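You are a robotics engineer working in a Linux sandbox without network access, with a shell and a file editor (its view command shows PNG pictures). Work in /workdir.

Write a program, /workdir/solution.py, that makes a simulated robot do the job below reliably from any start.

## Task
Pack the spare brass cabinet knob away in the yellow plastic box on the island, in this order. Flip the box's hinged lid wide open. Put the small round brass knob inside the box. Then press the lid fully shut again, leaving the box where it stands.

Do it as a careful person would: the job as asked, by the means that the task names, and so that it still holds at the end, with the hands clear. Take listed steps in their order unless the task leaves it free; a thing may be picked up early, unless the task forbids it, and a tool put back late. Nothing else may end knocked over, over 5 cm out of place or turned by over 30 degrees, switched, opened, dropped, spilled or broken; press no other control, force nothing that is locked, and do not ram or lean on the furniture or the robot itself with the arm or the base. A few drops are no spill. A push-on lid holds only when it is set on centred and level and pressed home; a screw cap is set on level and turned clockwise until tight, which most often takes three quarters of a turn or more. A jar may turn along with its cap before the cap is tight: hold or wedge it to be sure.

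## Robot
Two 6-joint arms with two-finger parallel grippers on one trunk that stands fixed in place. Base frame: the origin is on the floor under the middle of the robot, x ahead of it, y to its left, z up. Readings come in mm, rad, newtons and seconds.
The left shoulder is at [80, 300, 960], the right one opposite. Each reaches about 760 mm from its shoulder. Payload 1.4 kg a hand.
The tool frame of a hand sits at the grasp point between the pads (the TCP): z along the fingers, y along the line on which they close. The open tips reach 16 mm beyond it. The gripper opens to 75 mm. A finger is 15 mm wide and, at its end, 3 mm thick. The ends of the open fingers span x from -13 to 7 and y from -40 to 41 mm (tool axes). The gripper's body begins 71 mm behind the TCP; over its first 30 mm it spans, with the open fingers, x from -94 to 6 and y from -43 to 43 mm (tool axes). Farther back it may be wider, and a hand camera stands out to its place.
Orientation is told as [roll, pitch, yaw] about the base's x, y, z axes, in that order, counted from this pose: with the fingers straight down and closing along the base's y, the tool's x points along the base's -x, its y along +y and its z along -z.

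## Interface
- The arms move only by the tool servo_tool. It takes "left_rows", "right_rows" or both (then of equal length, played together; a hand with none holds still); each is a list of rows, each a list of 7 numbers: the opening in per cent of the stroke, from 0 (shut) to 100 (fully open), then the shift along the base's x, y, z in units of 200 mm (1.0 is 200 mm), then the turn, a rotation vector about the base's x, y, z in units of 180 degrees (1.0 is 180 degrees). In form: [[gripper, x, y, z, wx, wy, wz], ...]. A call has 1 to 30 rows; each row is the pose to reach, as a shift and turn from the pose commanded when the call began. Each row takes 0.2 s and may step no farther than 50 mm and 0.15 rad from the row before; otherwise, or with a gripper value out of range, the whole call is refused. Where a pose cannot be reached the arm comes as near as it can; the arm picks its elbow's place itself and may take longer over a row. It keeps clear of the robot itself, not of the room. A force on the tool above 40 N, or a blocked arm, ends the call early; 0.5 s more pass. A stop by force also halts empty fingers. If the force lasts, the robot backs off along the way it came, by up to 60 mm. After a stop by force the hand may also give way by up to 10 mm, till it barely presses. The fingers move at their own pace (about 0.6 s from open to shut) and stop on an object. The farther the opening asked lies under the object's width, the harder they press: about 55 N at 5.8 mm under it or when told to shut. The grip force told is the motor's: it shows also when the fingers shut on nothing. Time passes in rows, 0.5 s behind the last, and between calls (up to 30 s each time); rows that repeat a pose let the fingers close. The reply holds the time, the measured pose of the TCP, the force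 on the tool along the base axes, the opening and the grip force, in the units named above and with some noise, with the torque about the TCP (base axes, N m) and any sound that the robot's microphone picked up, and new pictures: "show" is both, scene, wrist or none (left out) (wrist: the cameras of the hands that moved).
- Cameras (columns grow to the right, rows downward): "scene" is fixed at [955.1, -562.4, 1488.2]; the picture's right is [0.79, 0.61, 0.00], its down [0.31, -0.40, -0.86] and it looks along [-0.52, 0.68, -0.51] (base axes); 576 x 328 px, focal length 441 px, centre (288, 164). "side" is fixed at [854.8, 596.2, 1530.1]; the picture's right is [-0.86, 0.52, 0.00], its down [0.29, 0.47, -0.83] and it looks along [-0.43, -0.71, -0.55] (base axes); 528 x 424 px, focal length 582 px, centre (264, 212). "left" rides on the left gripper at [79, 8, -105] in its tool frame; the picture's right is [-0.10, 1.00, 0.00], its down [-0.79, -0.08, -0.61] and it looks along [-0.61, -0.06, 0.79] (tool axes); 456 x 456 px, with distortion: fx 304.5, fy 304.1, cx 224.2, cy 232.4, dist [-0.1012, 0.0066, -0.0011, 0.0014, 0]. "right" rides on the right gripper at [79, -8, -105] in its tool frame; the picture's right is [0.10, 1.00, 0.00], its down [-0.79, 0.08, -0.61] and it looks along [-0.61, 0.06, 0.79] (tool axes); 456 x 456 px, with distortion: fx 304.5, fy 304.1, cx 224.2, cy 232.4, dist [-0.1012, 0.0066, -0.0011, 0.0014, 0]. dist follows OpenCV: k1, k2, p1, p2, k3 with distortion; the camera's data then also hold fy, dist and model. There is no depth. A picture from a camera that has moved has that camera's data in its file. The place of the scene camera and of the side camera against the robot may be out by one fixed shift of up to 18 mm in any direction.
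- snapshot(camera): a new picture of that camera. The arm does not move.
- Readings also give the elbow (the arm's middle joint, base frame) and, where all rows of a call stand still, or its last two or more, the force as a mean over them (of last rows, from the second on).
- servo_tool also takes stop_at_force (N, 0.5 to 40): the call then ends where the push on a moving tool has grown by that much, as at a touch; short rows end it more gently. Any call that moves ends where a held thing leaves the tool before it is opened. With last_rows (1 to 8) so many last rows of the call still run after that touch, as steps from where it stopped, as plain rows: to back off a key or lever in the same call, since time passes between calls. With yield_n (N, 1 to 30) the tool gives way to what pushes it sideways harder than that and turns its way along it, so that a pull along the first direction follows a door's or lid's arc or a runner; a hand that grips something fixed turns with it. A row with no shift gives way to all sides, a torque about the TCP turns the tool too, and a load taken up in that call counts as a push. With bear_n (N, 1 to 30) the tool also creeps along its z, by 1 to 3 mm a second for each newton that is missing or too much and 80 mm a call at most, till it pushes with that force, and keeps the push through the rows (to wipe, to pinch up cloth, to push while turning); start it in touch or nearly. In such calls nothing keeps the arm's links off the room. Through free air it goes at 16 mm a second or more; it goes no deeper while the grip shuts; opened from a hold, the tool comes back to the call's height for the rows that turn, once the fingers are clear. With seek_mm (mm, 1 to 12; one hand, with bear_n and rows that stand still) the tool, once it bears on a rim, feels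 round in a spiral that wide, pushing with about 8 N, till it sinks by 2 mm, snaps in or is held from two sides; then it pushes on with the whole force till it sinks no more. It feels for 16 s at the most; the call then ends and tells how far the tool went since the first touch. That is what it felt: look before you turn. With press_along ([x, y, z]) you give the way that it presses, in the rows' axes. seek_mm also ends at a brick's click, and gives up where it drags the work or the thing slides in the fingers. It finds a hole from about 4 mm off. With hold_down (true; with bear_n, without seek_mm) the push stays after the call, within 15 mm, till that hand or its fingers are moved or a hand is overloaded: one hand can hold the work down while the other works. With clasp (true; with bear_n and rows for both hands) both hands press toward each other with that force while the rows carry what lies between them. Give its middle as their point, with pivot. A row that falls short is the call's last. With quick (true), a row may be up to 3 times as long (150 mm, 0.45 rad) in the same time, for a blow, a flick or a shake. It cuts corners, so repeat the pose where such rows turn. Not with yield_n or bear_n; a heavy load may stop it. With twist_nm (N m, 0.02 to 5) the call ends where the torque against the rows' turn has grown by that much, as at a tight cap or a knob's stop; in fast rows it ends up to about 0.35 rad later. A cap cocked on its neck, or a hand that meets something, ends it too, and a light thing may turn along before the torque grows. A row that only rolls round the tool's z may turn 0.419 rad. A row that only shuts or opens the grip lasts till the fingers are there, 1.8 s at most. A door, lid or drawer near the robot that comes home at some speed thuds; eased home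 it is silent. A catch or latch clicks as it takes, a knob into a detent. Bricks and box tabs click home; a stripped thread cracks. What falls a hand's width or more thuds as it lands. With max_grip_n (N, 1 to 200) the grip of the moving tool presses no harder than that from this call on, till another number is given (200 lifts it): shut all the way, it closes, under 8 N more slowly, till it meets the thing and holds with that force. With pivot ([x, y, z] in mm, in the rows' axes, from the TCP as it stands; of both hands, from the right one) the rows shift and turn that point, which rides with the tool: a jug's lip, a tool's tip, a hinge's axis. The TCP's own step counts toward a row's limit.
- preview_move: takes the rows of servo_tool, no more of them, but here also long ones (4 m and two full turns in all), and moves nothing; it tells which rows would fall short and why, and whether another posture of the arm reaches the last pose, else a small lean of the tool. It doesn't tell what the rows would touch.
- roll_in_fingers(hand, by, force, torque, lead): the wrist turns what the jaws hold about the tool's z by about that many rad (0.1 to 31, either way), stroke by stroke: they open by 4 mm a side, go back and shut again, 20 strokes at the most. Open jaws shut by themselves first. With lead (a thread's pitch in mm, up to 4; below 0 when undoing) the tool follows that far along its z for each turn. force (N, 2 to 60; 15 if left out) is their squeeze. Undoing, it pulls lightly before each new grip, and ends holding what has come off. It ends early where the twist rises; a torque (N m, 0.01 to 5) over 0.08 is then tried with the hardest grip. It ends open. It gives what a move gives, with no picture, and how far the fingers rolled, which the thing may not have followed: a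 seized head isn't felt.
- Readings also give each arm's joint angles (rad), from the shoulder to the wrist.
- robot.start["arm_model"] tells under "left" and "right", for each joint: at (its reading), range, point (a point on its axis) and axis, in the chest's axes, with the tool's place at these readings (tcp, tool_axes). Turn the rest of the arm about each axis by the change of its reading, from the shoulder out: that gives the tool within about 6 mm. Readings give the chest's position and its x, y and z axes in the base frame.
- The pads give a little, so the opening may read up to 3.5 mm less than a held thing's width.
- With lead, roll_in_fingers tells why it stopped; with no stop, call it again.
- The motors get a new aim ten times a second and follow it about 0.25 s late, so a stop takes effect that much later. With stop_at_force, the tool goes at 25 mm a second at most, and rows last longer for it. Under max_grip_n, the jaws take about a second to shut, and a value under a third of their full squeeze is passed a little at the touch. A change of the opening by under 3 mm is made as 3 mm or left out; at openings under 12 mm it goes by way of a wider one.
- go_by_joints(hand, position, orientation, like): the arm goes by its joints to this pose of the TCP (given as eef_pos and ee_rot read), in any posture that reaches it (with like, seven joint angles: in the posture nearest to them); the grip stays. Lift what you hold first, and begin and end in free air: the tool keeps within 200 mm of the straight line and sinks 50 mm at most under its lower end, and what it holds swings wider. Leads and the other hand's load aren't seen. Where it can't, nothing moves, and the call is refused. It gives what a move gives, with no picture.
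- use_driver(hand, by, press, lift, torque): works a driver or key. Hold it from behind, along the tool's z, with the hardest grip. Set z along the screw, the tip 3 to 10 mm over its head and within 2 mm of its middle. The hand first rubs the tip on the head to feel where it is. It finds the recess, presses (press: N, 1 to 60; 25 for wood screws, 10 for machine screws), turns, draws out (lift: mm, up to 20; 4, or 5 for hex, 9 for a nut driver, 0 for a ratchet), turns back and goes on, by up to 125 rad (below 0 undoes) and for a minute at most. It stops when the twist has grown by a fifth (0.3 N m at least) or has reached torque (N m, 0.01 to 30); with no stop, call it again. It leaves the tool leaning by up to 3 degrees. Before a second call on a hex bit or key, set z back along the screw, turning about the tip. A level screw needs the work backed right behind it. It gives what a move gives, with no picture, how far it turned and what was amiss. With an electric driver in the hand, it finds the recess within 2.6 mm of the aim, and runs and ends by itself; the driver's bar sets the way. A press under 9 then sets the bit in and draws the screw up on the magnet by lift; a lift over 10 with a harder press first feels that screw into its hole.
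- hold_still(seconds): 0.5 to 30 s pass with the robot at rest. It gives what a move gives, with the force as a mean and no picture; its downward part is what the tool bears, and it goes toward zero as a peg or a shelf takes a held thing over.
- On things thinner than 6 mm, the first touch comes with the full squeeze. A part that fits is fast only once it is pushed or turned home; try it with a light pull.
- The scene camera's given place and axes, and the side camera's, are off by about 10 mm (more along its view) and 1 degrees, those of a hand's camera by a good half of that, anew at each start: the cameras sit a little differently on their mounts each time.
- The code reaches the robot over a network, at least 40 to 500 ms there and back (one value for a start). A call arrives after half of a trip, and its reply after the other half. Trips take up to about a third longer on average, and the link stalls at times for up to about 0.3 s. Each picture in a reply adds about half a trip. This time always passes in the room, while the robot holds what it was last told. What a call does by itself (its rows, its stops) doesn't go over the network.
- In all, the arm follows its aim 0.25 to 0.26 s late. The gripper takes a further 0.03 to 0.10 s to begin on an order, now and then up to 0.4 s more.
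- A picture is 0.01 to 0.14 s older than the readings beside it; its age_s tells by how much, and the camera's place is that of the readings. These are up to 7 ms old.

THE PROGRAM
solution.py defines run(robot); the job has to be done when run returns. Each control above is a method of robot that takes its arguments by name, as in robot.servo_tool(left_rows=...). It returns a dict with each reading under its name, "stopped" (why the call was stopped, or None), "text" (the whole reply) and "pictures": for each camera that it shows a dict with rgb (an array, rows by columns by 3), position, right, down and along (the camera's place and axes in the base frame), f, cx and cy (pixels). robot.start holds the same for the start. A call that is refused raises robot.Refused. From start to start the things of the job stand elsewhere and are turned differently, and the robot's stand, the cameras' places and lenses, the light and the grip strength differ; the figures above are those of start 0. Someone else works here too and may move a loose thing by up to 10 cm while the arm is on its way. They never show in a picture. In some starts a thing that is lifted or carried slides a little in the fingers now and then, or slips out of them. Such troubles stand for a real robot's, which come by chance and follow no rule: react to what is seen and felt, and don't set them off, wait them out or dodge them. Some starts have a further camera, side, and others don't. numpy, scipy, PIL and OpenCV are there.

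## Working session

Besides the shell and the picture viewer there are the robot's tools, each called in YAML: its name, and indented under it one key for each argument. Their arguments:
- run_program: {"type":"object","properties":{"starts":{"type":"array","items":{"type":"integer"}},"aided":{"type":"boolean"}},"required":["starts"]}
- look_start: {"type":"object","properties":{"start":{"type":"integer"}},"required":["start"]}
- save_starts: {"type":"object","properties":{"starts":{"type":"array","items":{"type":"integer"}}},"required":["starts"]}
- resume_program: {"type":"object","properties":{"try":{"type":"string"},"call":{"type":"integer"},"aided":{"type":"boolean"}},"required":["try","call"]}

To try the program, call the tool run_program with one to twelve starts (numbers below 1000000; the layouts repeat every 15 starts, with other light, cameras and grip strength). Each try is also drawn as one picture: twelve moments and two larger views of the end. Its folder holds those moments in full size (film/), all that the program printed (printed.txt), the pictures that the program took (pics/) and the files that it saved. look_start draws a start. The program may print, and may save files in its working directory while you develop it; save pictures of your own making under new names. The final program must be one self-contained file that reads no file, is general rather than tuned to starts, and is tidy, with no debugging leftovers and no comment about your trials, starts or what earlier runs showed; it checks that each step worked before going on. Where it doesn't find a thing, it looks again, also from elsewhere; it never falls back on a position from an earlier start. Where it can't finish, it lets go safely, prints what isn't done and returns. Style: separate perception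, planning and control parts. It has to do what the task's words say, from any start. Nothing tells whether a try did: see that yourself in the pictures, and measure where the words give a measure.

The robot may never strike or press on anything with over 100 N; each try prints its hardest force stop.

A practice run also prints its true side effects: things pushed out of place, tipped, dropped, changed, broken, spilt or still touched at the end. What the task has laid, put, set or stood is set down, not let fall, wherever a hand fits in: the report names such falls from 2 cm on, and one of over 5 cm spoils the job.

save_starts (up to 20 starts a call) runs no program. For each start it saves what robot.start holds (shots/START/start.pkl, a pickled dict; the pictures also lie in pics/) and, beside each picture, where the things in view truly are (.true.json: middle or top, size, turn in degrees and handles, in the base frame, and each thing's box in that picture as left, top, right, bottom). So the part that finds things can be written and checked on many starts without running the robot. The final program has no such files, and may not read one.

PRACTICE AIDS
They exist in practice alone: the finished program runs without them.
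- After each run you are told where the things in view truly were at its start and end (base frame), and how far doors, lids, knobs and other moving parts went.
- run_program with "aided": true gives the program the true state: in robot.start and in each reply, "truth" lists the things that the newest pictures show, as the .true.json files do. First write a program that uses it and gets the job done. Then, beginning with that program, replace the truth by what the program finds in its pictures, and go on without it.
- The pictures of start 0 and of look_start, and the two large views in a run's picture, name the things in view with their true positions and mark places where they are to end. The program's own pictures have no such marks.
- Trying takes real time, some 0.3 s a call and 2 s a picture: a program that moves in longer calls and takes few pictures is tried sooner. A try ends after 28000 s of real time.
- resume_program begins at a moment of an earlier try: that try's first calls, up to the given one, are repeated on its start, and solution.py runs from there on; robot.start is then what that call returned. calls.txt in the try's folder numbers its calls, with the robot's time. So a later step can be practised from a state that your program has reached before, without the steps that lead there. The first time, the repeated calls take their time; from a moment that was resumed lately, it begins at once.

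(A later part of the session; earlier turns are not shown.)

run_program:
  starts: [4,10,8]
  aided: true

```text
start 4: the program crashed; ended at 126 s after 88 calls; force stops 1, the hardest at 40 N; side effects: lunch box is still touched; lunch box lid is still touched; picture: runs/028_start4/film.png
truly, at the start (base frame, mm): lunch box lid middle [440.0, -27.0, 957.0], turned to -0.0 degrees (shut 0.0, open 105.0); brass cabinet knob middle [570.0, -206.0, 903.0], turned 2.0 degrees; lunch box middle [440.0, -30.0, 911.0], turned 170.0 degrees; shelf edge with loose banding middle [710.0, 350.0, 899.0], turned 90.0 degrees; undrilled drawer front middle [740.0, -320.0, 899.0], turned 88.0 degrees
truly, at the end (base frame, mm): lunch box lid middle [434.0, -24.0, 957.0], turned to -0.0 degrees (shut 0.0, open 105.0); brass cabinet knob middle [570.0, -206.0, 903.0], turned 2.0 degrees; lunch box middle [434.0, -27.0, 912.0], turned 177.0 degrees; patched filler panel middle [740.0, 30.0, 899.0], turned 92.0 degrees; undrilled drawer front middle [740.0, -320.0, 899.0], turned 88.0 degrees; shelf edge with loose banding middle [710.0, 350.0, 899.0], turned 90.0 degrees
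truly, parts that move: lunch box lid turns from 0 (shut) to 105 (open) degrees: -0 at the start, -0 to 0.5 on the way, -0 at the end
.9 43.3] back [-64.6  34.2  58. ] F [-10.7  -0.2  -3. ] M 0.7 Fb [ 9.7  0.2 -2.6] 31 14  box 436,-30,912 174 t0 lid -0.0
tw 6.5 A [61.7 42.  43.3] back [-64.6  34.2  58. ] F [-10.2   0.1  -4.1] M 0.8 Fb [ 9.7  0.2 -2.6] 31 14  box 436,-30,912 174 t0 lid -0.0
tw 13.0 A [62.  41.9 43. ] back [-64.7  33.8  57.4] F [-10.1   0.4  -4.5] M 0.8 Fb [ 9.4  0.4 -2.6] 32 14  box 436,-30,912 174 t0 lid 0.0
tw 19.5 A [62.  41.7 42.6] back [-64.7  33.8  57.4] F [-10.2   0.5  -5.3] M 2.0 Fb [ 9.4  0.4 -2.6] 33 14  box 436,-30,912 174 t0 lid 0.2
tw 26.0 A [62.4 42.9 41.8] back [-64.7  33.8  57.3] F [-10.5   0.2  -4.8] M 1.2 Fb [ 9.4  0.4 -2.6] 34 14  box 435,-29,912 174 t0 lid 0.5
tw 32.5 A [61.8 48.6 36.8] back [-64.6  33.8  57.2] F [-9.3 -0.  -3.2] M 0.8 Fb [ 8.9  0.4 -2.3] 34 14  box 433,-27,912 177 t0 lid -0.0
tw 39.0 A [61.1 52.8 35.3] back [-64.4  33.3  57.3] F [-9.7 -0.7 -2.9] M 1.5 Fb [ 8.8  0.5 -2.4] 33 14  box 430,-26,912 179 t0 lid -0.0
unload A [67.6 48.  35.7] back [-65.9  33.7  57. ] F [ 1.2 -0.2  1.8] M 1.0 Fb [ 0.1 -0.   0.8] 10 4  box 431,-26,912 178 t0 lid -0.0
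out A [94.7 42.4 59.8] back [-81.8  33.2  62.9] F [0.3 0.2 1.3] M -1.2 Fb [-1.5  0.1  0.8] 2 6  box 431,-26,912 178 t0 lid -0.0
near left sup 0.79 173 sd [0.2 0.2 0.2] moved [ 2.7  3.7 -0.5] [0.1 0.  4.4] ang 0.0
touch A [68.9 39.4 48.5] back [-66.7  35.4  60.1] F [-1.6  0.2 -1.4] M -0.3 Fb [ 2.  -0.5 -0.7] 5 3  box 431,-27,912 179 t0 lid -0.0
N17 A [60.8 39.8 46.3] back [-65.5  32.6  51.9] F [-15.1   0.4  -5. ] M 1.0 Fb [13.4  1.1 -3. ] 40 23  box 434,-28,912 177 t0 lid -0.0
tw 6.5 A [61.2 39.7 45.3] back [-65.5  32.5  51.9] F [-15.1   0.9  -6.5] M 1.1 Fb [13.4  1.1 -3. ] 42 23  box 434,-28,912 177 t0 lid -0.0
tw 13.0 A [61.3 40.  44.1] back [-65.5  32.5  52. ] F [-15.2   1.   -6.9] M 0.9 Fb [13.4  1.1 -3. ] 43 23  box 434,-28,912 177 t0 lid -0.0
Traceback (most recent call last):
  File "solution.py", line 759, in run
    play(H,B,show='wrist' if k==3 else 'none');p=show(f'tw {6.5*k}')
    ~~~~^^^^^^^^^^^^^^^^^^^^^^^^^^^^^^^^^^^^^^
  File "solution.py", line 696, in play
    raise Stopped(reply["stopped"])
<run_path>.Stopped: stopped in row 3 (left hand): the force on the tool passed its limit at 40 N (the readings are from after the stop); the commanded pose is now the measured one

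start 10: the program ran to its end; ended at 121 s after 70 calls; force stops 0; side effects: none; picture: runs/028_start10/film.png
truly, at the start (base frame, mm): lunch box lid middle [518.0, 81.0, 957.0], turned to -0.0 degrees (shut 0.0, open 105.0); brass cabinet knob middle [486.0, -77.0, 903.0], turned -112.0 degrees; lunch box middle [520.0, 82.0, 911.0], turned -65.0 degrees; shelf edge with loose banding middle [710.0, 350.0, 899.0], turned 90.0 degrees; undrilled drawer front middle [740.0, -320.0, 899.0], turned 88.0 degrees
truly, at the end (base frame, mm): lunch box lid middle [631.0, 146.0, 1000.0], turned to 105.0 degrees (shut 0.0, open 105.0); brass cabinet knob middle [486.0, -77.0, 903.0], turned -112.0 degrees; lunch box middle [535.0, 90.0, 912.0], turned -60.0 degrees; patched filler panel middle [740.0, 30.0, 899.0], turned 92.0 degrees; shelf edge with loose banding middle [710.0, 350.0, 899.0], turned 90.0 degrees; cabinet bar pull middle [880.0, 50.0, 896.0], turned 90.0 degrees; cabinet bar pull middle [925.0, 50.0, 896.0], turned 93.0 degrees; cabinet bar pull middle [970.0, 50.0, 896.0], turned 96.0 degrees
truly, parts that move: lunch box lid turns from 0 (shut) to 105 (open) degrees: -0 at the start, -0 to 105 on the way, 105 at the end
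 [-1.5  0.1  1.9] M 1.2 Fb [ 3.9  0.1 -0.8] 26 20  box 518,81,912 -64 t0 lid -0.0
tw 45.5 A [68.6 44.  34.8] back [-62.7  25.6  51.5] F [-0.5  0.3  2.8] M 0.5 Fb [ 3.6  0.2 -0.7] 27 19  box 518,79,912 -63 t0 lid -0.0
unload A [71.3 43.9 35.7] back [-65.7  25.1  54.9] F [2.4 0.5 2.8] M -0.6 Fb [-0.3  0.4  0.1] 12 2  box 517,78,912 -62 t0 lid -0.0
out A [92.5 41.9 61.1] back [-81.6  24.7  61.5] F [ 0.7 -0.   0.7] M -0.3 Fb [ 0.4 -1.2 -0.1] 4 5  box 517,78,912 -62 t0 lid -0.0
near right sup 0.69 139 sd [0.3 0.2 0.3] moved [ 4.9 -0.1 -0.4] [-0.1  0.   3.3] ang 0.0
touch A [68.9 42.8 46.6] back [-68.7  23.4  48.4] F [-0.7  0.5 -1.3] M 0.1 Fb [-0.7  1.8  0.2] 3 9  box 517,78,912 -62 t0 lid -0.0
N8 A [66.4 40.5 45.2] back [-61.7  26.2  49.7] F [-7.8 -0.3 -2.7] M 0.3 Fb [ 6.4  0.  -1.6] 25 31  box 517,80,912 -62 t0 lid -0.0
tw 6.5 A [66.3 40.6 43.9] back [-61.4  26.   49.7] F [-7.  -0.6 -2.2] M 1.5 Fb [ 6.3  0.1 -1.5] 27 31  box 517,80,912 -62 t0 lid 0.0
tw 13.0 A [66.3 40.4 43.4] back [-61.4  26.   49.7] F [-6.8 -0.7 -2.7] M 1.7 Fb [ 6.3  0.1 -1.6] 28 31  box 517,80,912 -62 t0 lid 0.1
tw 19.5 A [66.5 40.3 42.8] back [-61.4  26.   49.8] F [-7.1 -0.9 -2.7] M 1.5 Fb [ 6.3  0.1 -1.6] 29 31  box 517,80,912 -62 t0 lid 0.3
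tw 26.0 A [66.6 40.1 42.3] back [-61.4  26.   49.8] F [-7.1 -0.8 -2. ] M 1.4 Fb [ 6.3  0.1 -1.6] 31 31  box 517,80,912 -62 t0 lid 0.6
tw 32.5 A [66.6 40.3 41.9] back [-61.4  26.   49.8] F [-6.  -0.7 -0.9] M 0.9 Fb [ 6.3  0.1 -1.6] 32 31  box 517,80,912 -62 t0 lid 0.9
tw 39.0 A [65.3 40.8 43.2] back [-61.4  25.8  49.6] F [-5.  -0.3 -0.3] M 0.9 Fb [ 6.3  0.2 -1.5] 30 31  box 516,80,912 -62 t0 lid 2.6
unload A [67.9 41.1 41.9] back [-65.3  24.9  52.6] F [2.5 0.5 2.3] M -0.2 Fb [-0.3  0.   0.3] 6 5  box 515,80,912 -61 t0 lid 2.6
out A [93.  42.4 60.3] back [-80.7  24.9  58.8] F [ 0.8 -0.1  0.9] M -1.2 Fb [ 0.8 -1.9 -0.6] 3 7  box 515,80,912 -61 t0 lid 2.6
POPPED 8
ajar right sup 0.70 122 sd [0.5 0.3 0.6] moved [ 0.8 -2.3 -0.5] [0.4 0.2 0.8] ang 2.6
in  box 523,85,912 -61 t0 lid 6.2
30 room 0.69  box 526,87,912 -61 t0 lid 24.7
15 room 0.69  box 526,87,912 -61 t0 lid 9.8
50 room 0.65  box 528,89,912 -61 t0 lid 43.8
35 room 0.68  box 531,90,912 -60 t0 lid 26.9
65 room 0.63  box 532,90,912 -60 t0 lid 57.0
55 room 0.64  box 536,91,912 -60 t0 lid 44.1
75 room 0.61  box 536,91,912 -60 t0 lid 65.2
65 room 0.63  box 536,91,912 -60 t0 lid 51.2
85 room 0.59  box 535,90,912 -60 t0 lid 74.1
95 room 0.57  box 535,90,912 -60 t0 lid 97.1
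 box 535,90,912 -60 t0 lid 105.0

start 8: the program ran to its end; ended at 131 s after 87 calls; force stops 0; side effects: none; picture: runs/028_start8/film.png
truly, at the start (base frame, mm): lunch box lid middle [455.0, -11.0, 957.0], turned to -0.0 degrees (shut 0.0, open 105.0); brass cabinet knob middle [513.0, -233.0, 903.0], turned 25.0 degrees; lunch box middle [454.0, -8.0, 911.0], turned 21.0 degrees; shelf edge with loose banding middle [710.0, 350.0, 899.0], turned 90.0 degrees; undrilled drawer front middle [740.0, -320.0, 899.0], turned 88.0 degrees
truly, at the end (base frame, mm): lunch box lid middle [453.0, -11.0, 957.0], turned to -0.0 degrees (shut 0.0, open 105.0); brass cabinet knob middle [513.0, -233.0, 903.0], turned 25.0 degrees; lunch box middle [452.0, -8.0, 912.0], turned 19.0 degrees; patched filler panel middle [740.0, 30.0, 899.0], turned 92.0 degrees; undrilled drawer front middle [740.0, -320.0, 899.0], turned 88.0 degrees; shelf edge with loose banding middle [710.0, 350.0, 899.0], turned 90.0 degrees
truly, parts that move: lunch box lid turns from 0 (shut) to 105 (open) degrees: -0 at the start, -0 to 0.1 on the way, -0 at the end
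 t0 lid -0.0
out A [ 92.6 -43.   60.1] back [-83.1 -35.3  63.7] F [-0.5  0.2 -0.2] M -1.0 Fb [-1.2 -0.3  0.7] 4 3  box 453,-7,912 19 t0 lid -0.0
near right sup 0.71 150 sd [0.3 0.2 0.3] moved [-1.3 -0.2 -0.3] [ 0.1  0.  -0.9] ang 0.0
touch A [ 69.7 -42.2  46.2] back [-66.2 -35.8  63.3] F [-1.3  0.7 -0.6] M 0.2 Fb [1.8 0.2 0.2] 4 4  box 453,-7,912 19 t0 lid -0.0
N12 A [ 66.  -42.6  45.7] back [-65.4 -35.3  59.6] F [-11.7  -0.3  -4.1] M 0.8 Fb [11.3  0.  -2.9] 39 11  box 453,-7,912 19 t0 lid -0.0
tw 6.5 A [ 66.1 -43.1  45.3] back [-65.4 -35.3  59.6] F [-10.3   0.4  -2.8] M 0.9 Fb [11.3  0.  -2.9] 35 11  box 453,-7,912 19 t0 lid 0.0
tw 13.0 A [ 66.1 -43.3  45.3] back [-65.4 -35.3  59.6] F [-10.8   0.4  -3.4] M 0.7 Fb [11.3  0.  -2.9] 35 11  box 453,-7,912 19 t0 lid 0.0
tw 19.5 A [ 65.9 -43.7  45.2] back [-65.5 -35.1  59.6] F [-11.9   0.6  -4.7] M 0.3 Fb [11.3  0.  -2.9] 38 11  box 453,-7,912 19 t0 lid 0.0
tw 26.0 A [ 66.2 -43.3  44.2] back [-65.5 -35.1  59.6] F [-11.    0.6  -4.2] M 1.4 Fb [11.3  0.  -2.9] 37 11  box 453,-7,912 19 t0 lid 0.1
tw 32.5 A [ 66.1 -45.9  36.9] back [-65.5 -35.1  59.4] F [-10.4   0.1  -3. ] M 0.6 Fb [11.3  0.  -2.9] 39 11  box 453,-7,912 19 t0 lid -0.0
tw 39.0 A [ 65.2 -49.7  26.6] back [-65.4 -34.9  59. ] F [-8.7 -0.5  0.6] M -0.2 Fb [11.3 -0.  -2.7] 41 11  box 453,-7,912 19 t0 lid -0.0
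unload A [ 71.3 -44.2  37.5] back [-65.6 -33.9  60.4] F [ 0.5 -0.3  2.1] M 0.4 Fb [ 0.9 -0.1  0.2] 9 4  box 453,-8,912 19 t0 lid -0.0
out A [ 92.4 -42.9  59.8] back [-82.  -34.6  63.3] F [-0.4 -0.6 -0.5] M -1.1 Fb [-2.  -0.6  0.2] 3 3  box 453,-8,912 19 t0 lid -0.0
near right sup 0.71 152 sd [0.3 0.3 0.4] moved [ 0.9 -0.5 -0. ] [-0.1  0.1 -0.5] ang 0.0
touch A [ 69.  -42.7  43.7] back [-66.8 -36.3  63.4] F [-0.9  0.5 -0.3] M -0.4 Fb [ 2.5  0.2 -0.5] 6 4  box 453,-7,912 18 t0 lid -0.0
N17 A [ 63.4 -42.8  37.8] back [-66.6 -35.9  54.1] F [-14.8  -0.6  -3.1] M -0.1 Fb [15.   0.  -3.4] 53 16  box 452,-7,912 18 t0 lid -0.0
tw 6.5 A [ 63.5 -43.9  34. ] back [-66.6 -35.9  54. ] F [-13.   -0.8  -1.5] M -0.1 Fb [15.   0.  -3.4] 50 17  box 452,-7,912 18 t0 lid -0.0
tw 13.0 A [ 62.7 -44.4  26.7] back [-66.6 -35.9  54. ] F [-12.2  -0.8  -1.1] M 0.2 Fb [15.   0.  -3.4] 52 17  box 452,-7,912 19 t0 lid -0.0
unload A [ 71.4 -43.2  38.4] back [-66.4 -34.5  56.6] F [0.5 0.3 2.2] M 0.9 Fb [ 0.6 -0.1  0.8] 10 8  box 452,-8,912 19 t0 lid -0.0
out A [ 94.3 -42.6  60.5] back [-83.4 -36.1  59.9] F [0.2 0.1 0.4] M -1.2 Fb [-2.4 -0.3  0.7] 5 2  box 452,-8,912 19 t0 lid -0.0
```

```bash
cd /workdir; ls; ls src dev; wc -l src/*.py dev/xl2.py dev/e25.py; ls runs | tail -12
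```

```text
dev
pics
runs
shots
solution.py
src
start0
dev:
cm.py
col.py
crop.py
ctl.py
e1.py
e10.py
e11.py
e12.py
e13.py
e14.py
e15.py
e16.py
e17.py
e18.py
e19.py
e2.py
e20.py
e21.py
e22.py
e23.py
e24.py
e25.py
e3.py
e4.py
e5.py
e6.py
e7.py
e8.py
e9.py
explib.py
fit2.py
fitshape.py
geo.py
kin.py
lib.py
m.png
m1.png
m2.png
m3.png
mk.sh
mont.py
per.py
reach.py
s1.py
s2.py
s3.py
s4.py
s5.py
s6.py
stiff.py
t1.py
t2.py
t3.py
t4.py
t5.py
t6.py
t7.py
t8.py
t9.py
tr.py
views.pkl
vis0.py
vt.py
xl.py
xl2.py
z.py

src:
a_per.py
c_kin.py
d_plan.py
e_ctl.py
  326 src/a_per.py
   72 src/c_kin.py
  192 src/d_plan.py
  106 src/e_ctl.py
   38 dev/xl2.py
   43 dev/e25.py
  777 total
022_start6
023_start6
024_start6
025_start6
026_start4
026_start8
027_start4
027_start5
027_start6
028_start10
028_start4
028_start8
```

```bash
cd /workdir; cat src/a_per.py
```

```text
import cv2
import numpy as np
from scipy.ndimage import gaussian_filter, map_coordinates
from scipy.spatial.transform import Rotation as Rot


def unit(v):
    return v / np.maximum(np.linalg.norm(v, axis=-1, keepdims=True), 1e-12)


def turn(vector):
    """Rotation matrices of rotation vectors."""
    vector = np.asarray(vector, float)
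    return Rot.from_rotvec(vector.reshape(-1, 3)).as_matrix().reshape(vector.shape + (3,))


def rotvec(R):
    return Rot.from_matrix(R).as_rotvec()


def apply(R, v):
    return (R @ np.asarray(v, float)[..., None])[..., 0]


def norm(v):
    return np.linalg.norm(v, axis=-1)


class Pose:
    """A rigid placement, or a stack of them: points map as R @ x + p."""

    def __init__(self, R=np.eye(3), p=(0, 0, 0)):
        self.R, self.p = np.array(R, float), np.array(p, float)

    def __matmul__(self, other):
        if isinstance(other, Pose):
            return Pose(self.R @ other.R, apply(self.R, other.p) + self.p)
        points = np.asarray(other, float)
        return points @ np.swapaxes(self.R, -1, -2) + (self.p if points.ndim == 1 else self.p[..., None, :])

    def __getitem__(self, index):
        return Pose(self.R[index], self.p[index])

    def inv(self):
        R = np.swapaxes(self.R, -1, -2)
        return Pose(R, -apply(R, self.p))

    def shifted(self, d):
        return Pose(self.R, self.p + d)

    def turned(self, vector, centre):
        R = turn(vector)
        return Pose(R @ self.R, centre + apply(R, self.p - centre))


def holding(R, point, place):
    """The pose with axes R that has one of its own points at a place."""
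    return Pose(R, place - apply(R, point))


# Box frame: origin under the middle, x toward the lip, y along the hinge, z up.
HALF_DEPTH, HALF_LENGTH, CORNER, SEAM_Z = 69.0, 105.0, 25.3, 44.6
HINGE = np.array([-71.0, 0.0, 44.0])
BASE_PROFILE = [(0, 12), (2, 6.7), (6, 5.1), (43.5, 0)]
LID_PROFILE = [(45.5, 0), (68, 2.6), (70.8, 5), (72.6, 8), (74, 12), (75.1, 18)]


def ring(z, inset, n=9):
    r = max(CORNER - 0.15 * inset, 2)
    t = np.linspace(0, np.pi / 2, n)
    return np.vstack([np.c_[sx * (HALF_DEPTH - inset - r) + r * np.cos(t + k * np.pi / 2),
                            sy * (HALF_LENGTH - inset - r) + r * np.sin(t + k * np.pi / 2), np.full(n, z)]
                      for k, (sx, sy) in enumerate([(1, 1), (-1, 1), (-1, -1), (1, -1)])])


def resample(loop, step):
    """Evenly spaced points on a closed polygon, and the polygon's direction at each."""
    loop = np.vstack([loop, loop[:1]])
    s = np.r_[0, np.cumsum(np.linalg.norm(np.diff(loop, axis=0), axis=1))]
    t = np.arange(0, s[-1], step)
    k = np.searchsorted(s, t, side="right") - 1
    d = unit(loop[k + 1] - loop[k])
    return loop[k] + d * (t - s[k])[:, None], d


BASE = np.vstack([ring(*level) for level in BASE_PROFILE])
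LID = np.vstack([ring(*level) for level in LID_PROFILE])
SEAM, SEAM_DIR = resample(ring(SEAM_Z, 0, 13), 3.5)


def lid_pose(angle):
    R = turn([0, -angle, 0])
    return Pose(R, HINGE - R @ HINGE)


class Picture:
    """A picture with its lens, its place and the colour maps that the finders use."""

    def __init__(self, data):
        self.rgb = np.asarray(data["rgb"])
        axes = np.array([data["right"], data["down"], data["along"]], float).T
        self.place = Pose(Rot.from_matrix(axes).as_matrix(), data["position"])
        self.f = np.array([data["f"], data.get("fy", data["f"])], float)
        self.centre = np.array([data["cx"], data["cy"]], float) - 0.5
        self.dist = np.array(data.get("dist", np.zeros(5)), float)
        self.size = np.array(self.rgb.shape[1::-1])
        self.colour = cv2.GaussianBlur(self.rgb.astype(np.float32), (0, 0), 0.6)
        r, g, b = np.moveaxis(cv2.GaussianBlur(self.colour, (0, 0), 0.6) + 6, -1, 0)
        self.yellow = (g - b - 1.5 * np.maximum(r - g, 0) - 2 * np.maximum(g - r, 0)) / np.maximum(r, g)
        self.chroma = np.stack([np.log(r / g), np.log(b / g), np.log(g)], -1)
        self.light = np.log(self.colour[..., :2].mean(-1) + 8)
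        self.hidden = np.zeros(self.rgb.shape[:2], np.uint8)

    def pixels(self, points):
        """Pixels of points given in the camera's frame."""
        u = np.clip(points[..., :2] / np.maximum(points[..., 2:], 5), -20, 20)
        k1, k2, p1, p2 = self.dist[:4]
        x, y = u[..., 0], u[..., 1]
        r2 = np.minimum(x * x + y * y, 2.5)
        d = np.stack([2 * p1 * x * y + p2 * (r2 + 2 * x * x), p1 * (r2 + 2 * y * y) + 2 * p2 * x * y], -1)
        return (u * (1 + k1 * r2 + k2 * r2 * r2)[..., None] + d) * self.f + self.centre

    def rays(self, pixels):
        """Directions, with unit depth in the camera's frame, of pixels."""
        pixels = np.asarray(pixels, float)
        u = np.concatenate([(pixels - self.centre) / self.f, np.ones(pixels.shape[:-1] + (1,))], -1)
        for _ in range(6):
            u[..., :2] += (pixels - self.pixels(u * 100)) / self.f
        return u

    def sample(self, image, pixels):
        """Values of a map at pixels; NaN outside the picture and behind the gripper."""
        if image.ndim == 3:
            return np.stack([self.sample(image[..., k], pixels) for k in range(image.shape[2])], -1)
        at = [pixels[..., 1], pixels[..., 0]]
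        values = map_coordinates(image, at, order=1, cval=np.nan)
        return np.where(map_coordinates(self.hidden, at, order=0) > 0, np.nan, values)

    def fill(self, *outlines):
        mask = np.zeros(self.rgb.shape[:2], np.uint8)
        for outline in outlines:
            cv2.fillPoly(mask, [np.round(outline).astype(np.int32)], 1)
        return mask


def grow(mask, px):
    kernel = cv2.getStructuringElement(cv2.MORPH_ELLIPSE, (2 * abs(int(px)) + 1,) * 2)
    return (cv2.dilate if px > 0 else cv2.erode)(mask.astype(np.uint8), kernel) > 0


def likeness(pic, inside, outside):
    """For each pixel, the chance that its colour is one of those inside rather than outside."""
    shape = (32, 32, 8)
    cell = (pic.chroma - [-0.3, -2.4, 2.0]) / [1.0, 2.8, 3.7] * shape
    cell = np.clip(cell, 0, np.array(shape) - 1)
    index = np.ravel_multi_index(np.moveaxis(np.round(cell).astype(int), -1, 0), shape)
    a, b = (gaussian_filter(np.bincount(index[m], minlength=np.prod(shape)).reshape(shape) / max(m.sum(), 1), 0.9)
            for m in (inside, outside))
    return map_coordinates((a + 1e-7) / (a + b + 3e-7), np.moveaxis(cell, -1, 0), order=1)


def outline(pic, seen, body, spacing=4):
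    """Points and directions, in the body's frame, along the outline of a convex body."""
    X = seen @ body
    body, X = body[X[:, 2] > 8], X[X[:, 2] > 8]
    if len(X) < 4:
        return np.zeros((0, 3)), np.zeros((0, 3))
    hull = cv2.convexHull((1000 * X[:, :2] / X[:, 2:]).astype(np.float32), returnPoints=False)[:, 0]
    return resample(body[hull], spacing * max(np.median(X[:, 2]), 80) / pic.f[0])


def search_lines(pic, X, D, reach):
    """Pixel lines across the edges through points X with directions D (camera frame)."""
    p = pic.pixels(X)
    t = unit(pic.pixels(X + 0.5 * D) - p)
    normal = np.c_[t[:, 1], -t[:, 0]]
    steps = np.arange(-reach - 4, reach + 4.01, 0.5)
    return p[:, None] + normal[:, None] * steps[None, :, None], normal


def find_borders(pic, chance, X, D, reach):
    """Where the box's colour ends on each search line: pixels, and which lines have such a place."""
    lines, normal = search_lines(pic, X, D, reach)
    c = pic.sample(chance, lines)
    total = np.pad(np.cumsum(np.nan_to_num(c, nan=0.5), 1), ((0, 0), (1, 0)))
    step = (total[:, 8:-9] - total[:, :-17] - total[:, 17:] + total[:, 9:-8]) / 8
    at = (step - 0.2 * np.abs(np.linspace(-1, 1, step.shape[1]))).argmax(1)
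    row = np.arange(len(X))
    near = pic.sample(pic.colour, lines[row[:, None], at[:, None] + np.arange(17)])
    inner, outer = near[:, 1:4].mean(1), near[:, -4:-1].mean(1)
    d = (inner - outer)[:, None]
    share = np.clip(((near[:, 2:-2] - outer[:, None]) * d).sum(2) / ((d * d).sum(2) + 1e-6), 0, 1)
    found = lines[row, at + 8] + normal * (0.5 * share.sum(1) - 3.25)[:, None]
    return found, (step[row, at] > 0.5) & np.isfinite(found).all(1), np.isfinite(c[:, c.shape[1] // 2])


def find_dark_line(pic, chance, X, D, reach):
    """Where a thin dark line on the box crosses each search line."""
    lines, normal = search_lines(pic, X, D, reach)
    light, c = pic.sample(pic.light, lines), pic.sample(chance, lines)
    depth = np.minimum(light[:, 2:-14], light[:, 14:-2]) - light[:, 8:-8]
    depth = np.nan_to_num(depth * (np.minimum(c[:, :-16], c[:, 16:]) > 0.4))
    at = (depth * (1 - 0.4 * np.abs(np.linspace(-1, 1, depth.shape[1])))).argmax(1)
    row = np.arange(len(X))
    a, b, c = (light[row, at + k] for k in (7, 8, 9))
    found = lines[row, at + 8] + normal * np.clip(0.25 * (a - c) / np.maximum(a + c - 2 * b, 1e-6), -0.5, 0.5)[:, None]
    return found, (depth[row, at] > 0.05) & np.isfinite(found).all(1)


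class Fit:
    def __init__(self, pose, angle, support, count, spread):
        self.pose, self.angle, self.support, self.count, self.spread = pose, angle, support, count, spread


def box_edges(pic, seen, angle, reach):
    """Matches the box's outline and seam with the picture: model points, directions, on-lid flags and rays."""
    shut = abs(angle) < 0.01
    parts = [(Pose(), np.vstack([BASE, LID]))] if shut else [(Pose(), BASE), (lid_pose(angle), LID)]
    rims = [outline(pic, seen @ place, body) for place, body in parts]
    masks = [pic.fill(pic.pixels(seen @ place @ rim[0])) if len(rim[0]) else pic.fill() for (place, _), rim in zip(parts, rims)]
    whole, free = np.maximum.reduce(masks), pic.hidden == 0
    inside = grow(whole, -min(reach, 6) - 1) & (pic.yellow > (0.1 if reach > 6 else 0.0)) & free
    outside = grow(whole, reach + 40) & ~grow(whole, min(reach, 8) + 1) & (pic.yellow < 0.16) & free
    if inside.sum() < 30:
        return None
    chance = likeness(pic, inside, outside)
    matches, tried = [], 0
    for k, ((place, _), (P, D)) in enumerate(zip(parts, rims)):
        if not shut and len(P):
            keep = pic.sample(grow(masks[1 - k], 3).astype(float), pic.pixels(seen @ place @ P)) == 0
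            P, D = P[keep], D[keep]
        if len(P):
            found, good, visible = find_borders(pic, chance, seen @ place @ P, D @ (seen @ place).R.T, reach)
            matches.append((P[good], D[good], np.full(good.sum(), k == 1), found[good]))
            tried += visible.sum()
    if shut and np.linalg.norm(seen.p) / pic.f[0] < 1.5:
        X = seen @ SEAM
        facing = -(unit(X) * (np.cross(SEAM_DIR, [0, 0, 1]) @ seen.R.T)).sum(1) > 0.25
        if facing.any():
            found, good = find_dark_line(pic, chance, X[facing], SEAM_DIR[facing] @ seen.R.T, reach)
            good &= np.abs(SEAM[facing, 1]) > 40
            matches.append((SEAM[facing][good], SEAM_DIR[facing][good], np.zeros(good.sum(), bool), found[good]))
            tried += good.sum()
    if not matches:
        return None
    P, D, on_lid, found = (np.concatenate(part) for part in zip(*matches))
    return P, D, on_lid, pic.rays(found), tried


def fit_box(pic, guess, angle=0.0, shift=15.0, tilt=0.05, yaw=0.1, swing=0.0, reaches=(30, 18, 10, 6, 4, 3)):
    """Refines the box's pose (and, with swing, the lid's angle). shift, tilt, yaw, swing: how unsure the guess is."""
    sigma = np.array([shift, shift, shift, tilt, tilt, yaw, max(swing, 1e-6)])
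    x, start, fit = np.zeros(7), pic.place.inv() @ guess, None

    def seen(x):
        return start @ Pose(turn(x[3:6]), x[:3])

    def misses(x):
        lid = lid_pose(angle + x[6])
        X = seen(x) @ np.where(on_lid[:, None], lid @ P, P)
        plane = np.cross(X, np.where(on_lid[:, None], D @ lid.R.T, D) @ seen(x).R.T)
        return pic.f[0] * (plane * rays).sum(1) / np.linalg.norm(plane[:, :2], axis=1)

    for reach in reaches:
        edges = box_edges(pic, seen(x), angle + x[6], reach)
        if edges is None or len(edges[0]) < 12:
            return None
        P, D, on_lid, rays, tried = edges
        for scale in np.array([1, 0.6, 0.4, 0.25, 0.2]) * reach:
            r = misses(x)
            J = np.stack([(misses(x + 1e-3 * d) - r) / 1e-3 for d in np.diag(sigma)], 1)
            w = 0.5 / (1 + (r / scale) ** 2) ** 2 / max(scale, 0.8) ** 2
            H = J.T @ (J * w[:, None]) + np.eye(7)
            x -= sigma * np.linalg.solve(H, J.T @ (w * r) + x / sigma)
        count = int((np.abs(misses(x)) < 1.2).sum())
        fit = Fit(pic.place @ seen(x), angle + x[6], count / max(tried, 1), count, sigma * np.sqrt(np.diag(np.linalg.inv(H))))
    return fit


# Tool frame: the outline of a finger as (x, distance from its pad, z).
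FINGER_EDGE = np.array([(6.5, 21.9, -45), (6.5, 9, -14.3), (6.5, 3, 16), (6.5, 1.1, 16), (-6.2, 0.1, 16), (-48, 1.9, -35)])


def mount(side):
    """The hand camera's nominal place in the tool frame; side is +1 on the left hand, -1 on the right."""
    axes = np.array([[-0.097 * side, 0.995, 0], [-0.787, -0.077 * side, -0.612], [-0.609, -0.059 * side, 0.791]])
    return Pose(Rot.from_matrix(axes.T).as_matrix(), [79, 7.7 * side, -105])


def finger_edges(width):
    """Points and directions along the outlines of both fingers, in the tool frame."""
    P, D = resample(FINGER_EDGE, 1.0)
    n = int(np.linalg.norm(np.diff(FINGER_EDGE, axis=0), axis=1).sum())
    P, D = P[:n] + [0, width / 2, 0], D[:n]
    return np.vstack([P, P * [1, -1, 1]]), np.vstack([D, D * [1, -1, 1]])


def find_mount(pics, side, width):
    """The camera's true place in the tool frame, from the outline of the fingers in its pictures."""
    pic, (P, D), nominal = pics[0], finger_edges(width), mount(side)
    gx, gy = (np.concatenate([cv2.Sobel(np.log(p.colour + 12), cv2.CV_32F, *d) / 8 for p in pics], -1) for d in ((1, 0), (0, 1)))
    X, D = nominal.inv() @ P, D @ nominal.R
    normal = search_lines(pic, X, D, 0)[1]
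    sector = np.round(np.arctan2(normal[:, 1], normal[:, 0]) % np.pi / (np.pi / 12)).astype(int) % 12
    edge = np.stack([np.minimum(np.abs(gx * np.cos(a) + gy * np.sin(a)), 0.2).mean(-1) for a in np.arange(12) * np.pi / 12])

    def strength(maps, x):
        px = pic.pixels(X[None] + x[:, None, :3] + np.cross(x[:, None, 3:] / 300, X[None]))
        return map_coordinates(maps, [np.broadcast_to(sector, px.shape[:2]), px[..., 1], px[..., 0]], order=1).mean(1)

    best = np.zeros(6)
    for span, n, blur in ((18, 25, 1.5), (2.4, 9, 0.7), (0.6, 7, 0.5)):
        grid = np.stack(np.meshgrid(*[np.linspace(-span, span, n)] * 3), -1).reshape(-1, 3)
        maps = gaussian_filter(edge, (0, blur, blur))
        for trial in (np.c_[grid, 0 * grid], np.linspace(-8, 8, 33)[:, None] * np.eye(6)[5]):
            best = (best + trial)[strength(maps, best + trial).argmax()]
    return nominal @ Pose(turn(best[3:] / 300), best[:3]).inv(), strength(edge, best[None])[0] / edge.mean()


def gripper_mask(pic, camera, width):
    """The part of a hand camera's picture that its own gripper covers."""
    finger = FINGER_EDGE[:-1].tolist() + [(-48, 0, -35), (-94, 0, -62), (6.5, 0, -75), (6.5, 26, -75), (6.5, 26, -52)]
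    finger = np.array(finger) + [0, width / 2, 0]
    mask = pic.fill(*(pic.pixels(camera.inv() @ (finger * [1, s, 1])) for s in (1, -1)))
    mask[int(pic.pixels(camera.inv() @ np.array([6.5, 0, -58]))[1]) - 15:] = 1
    return grow(mask, 4).astype(np.uint8)
```

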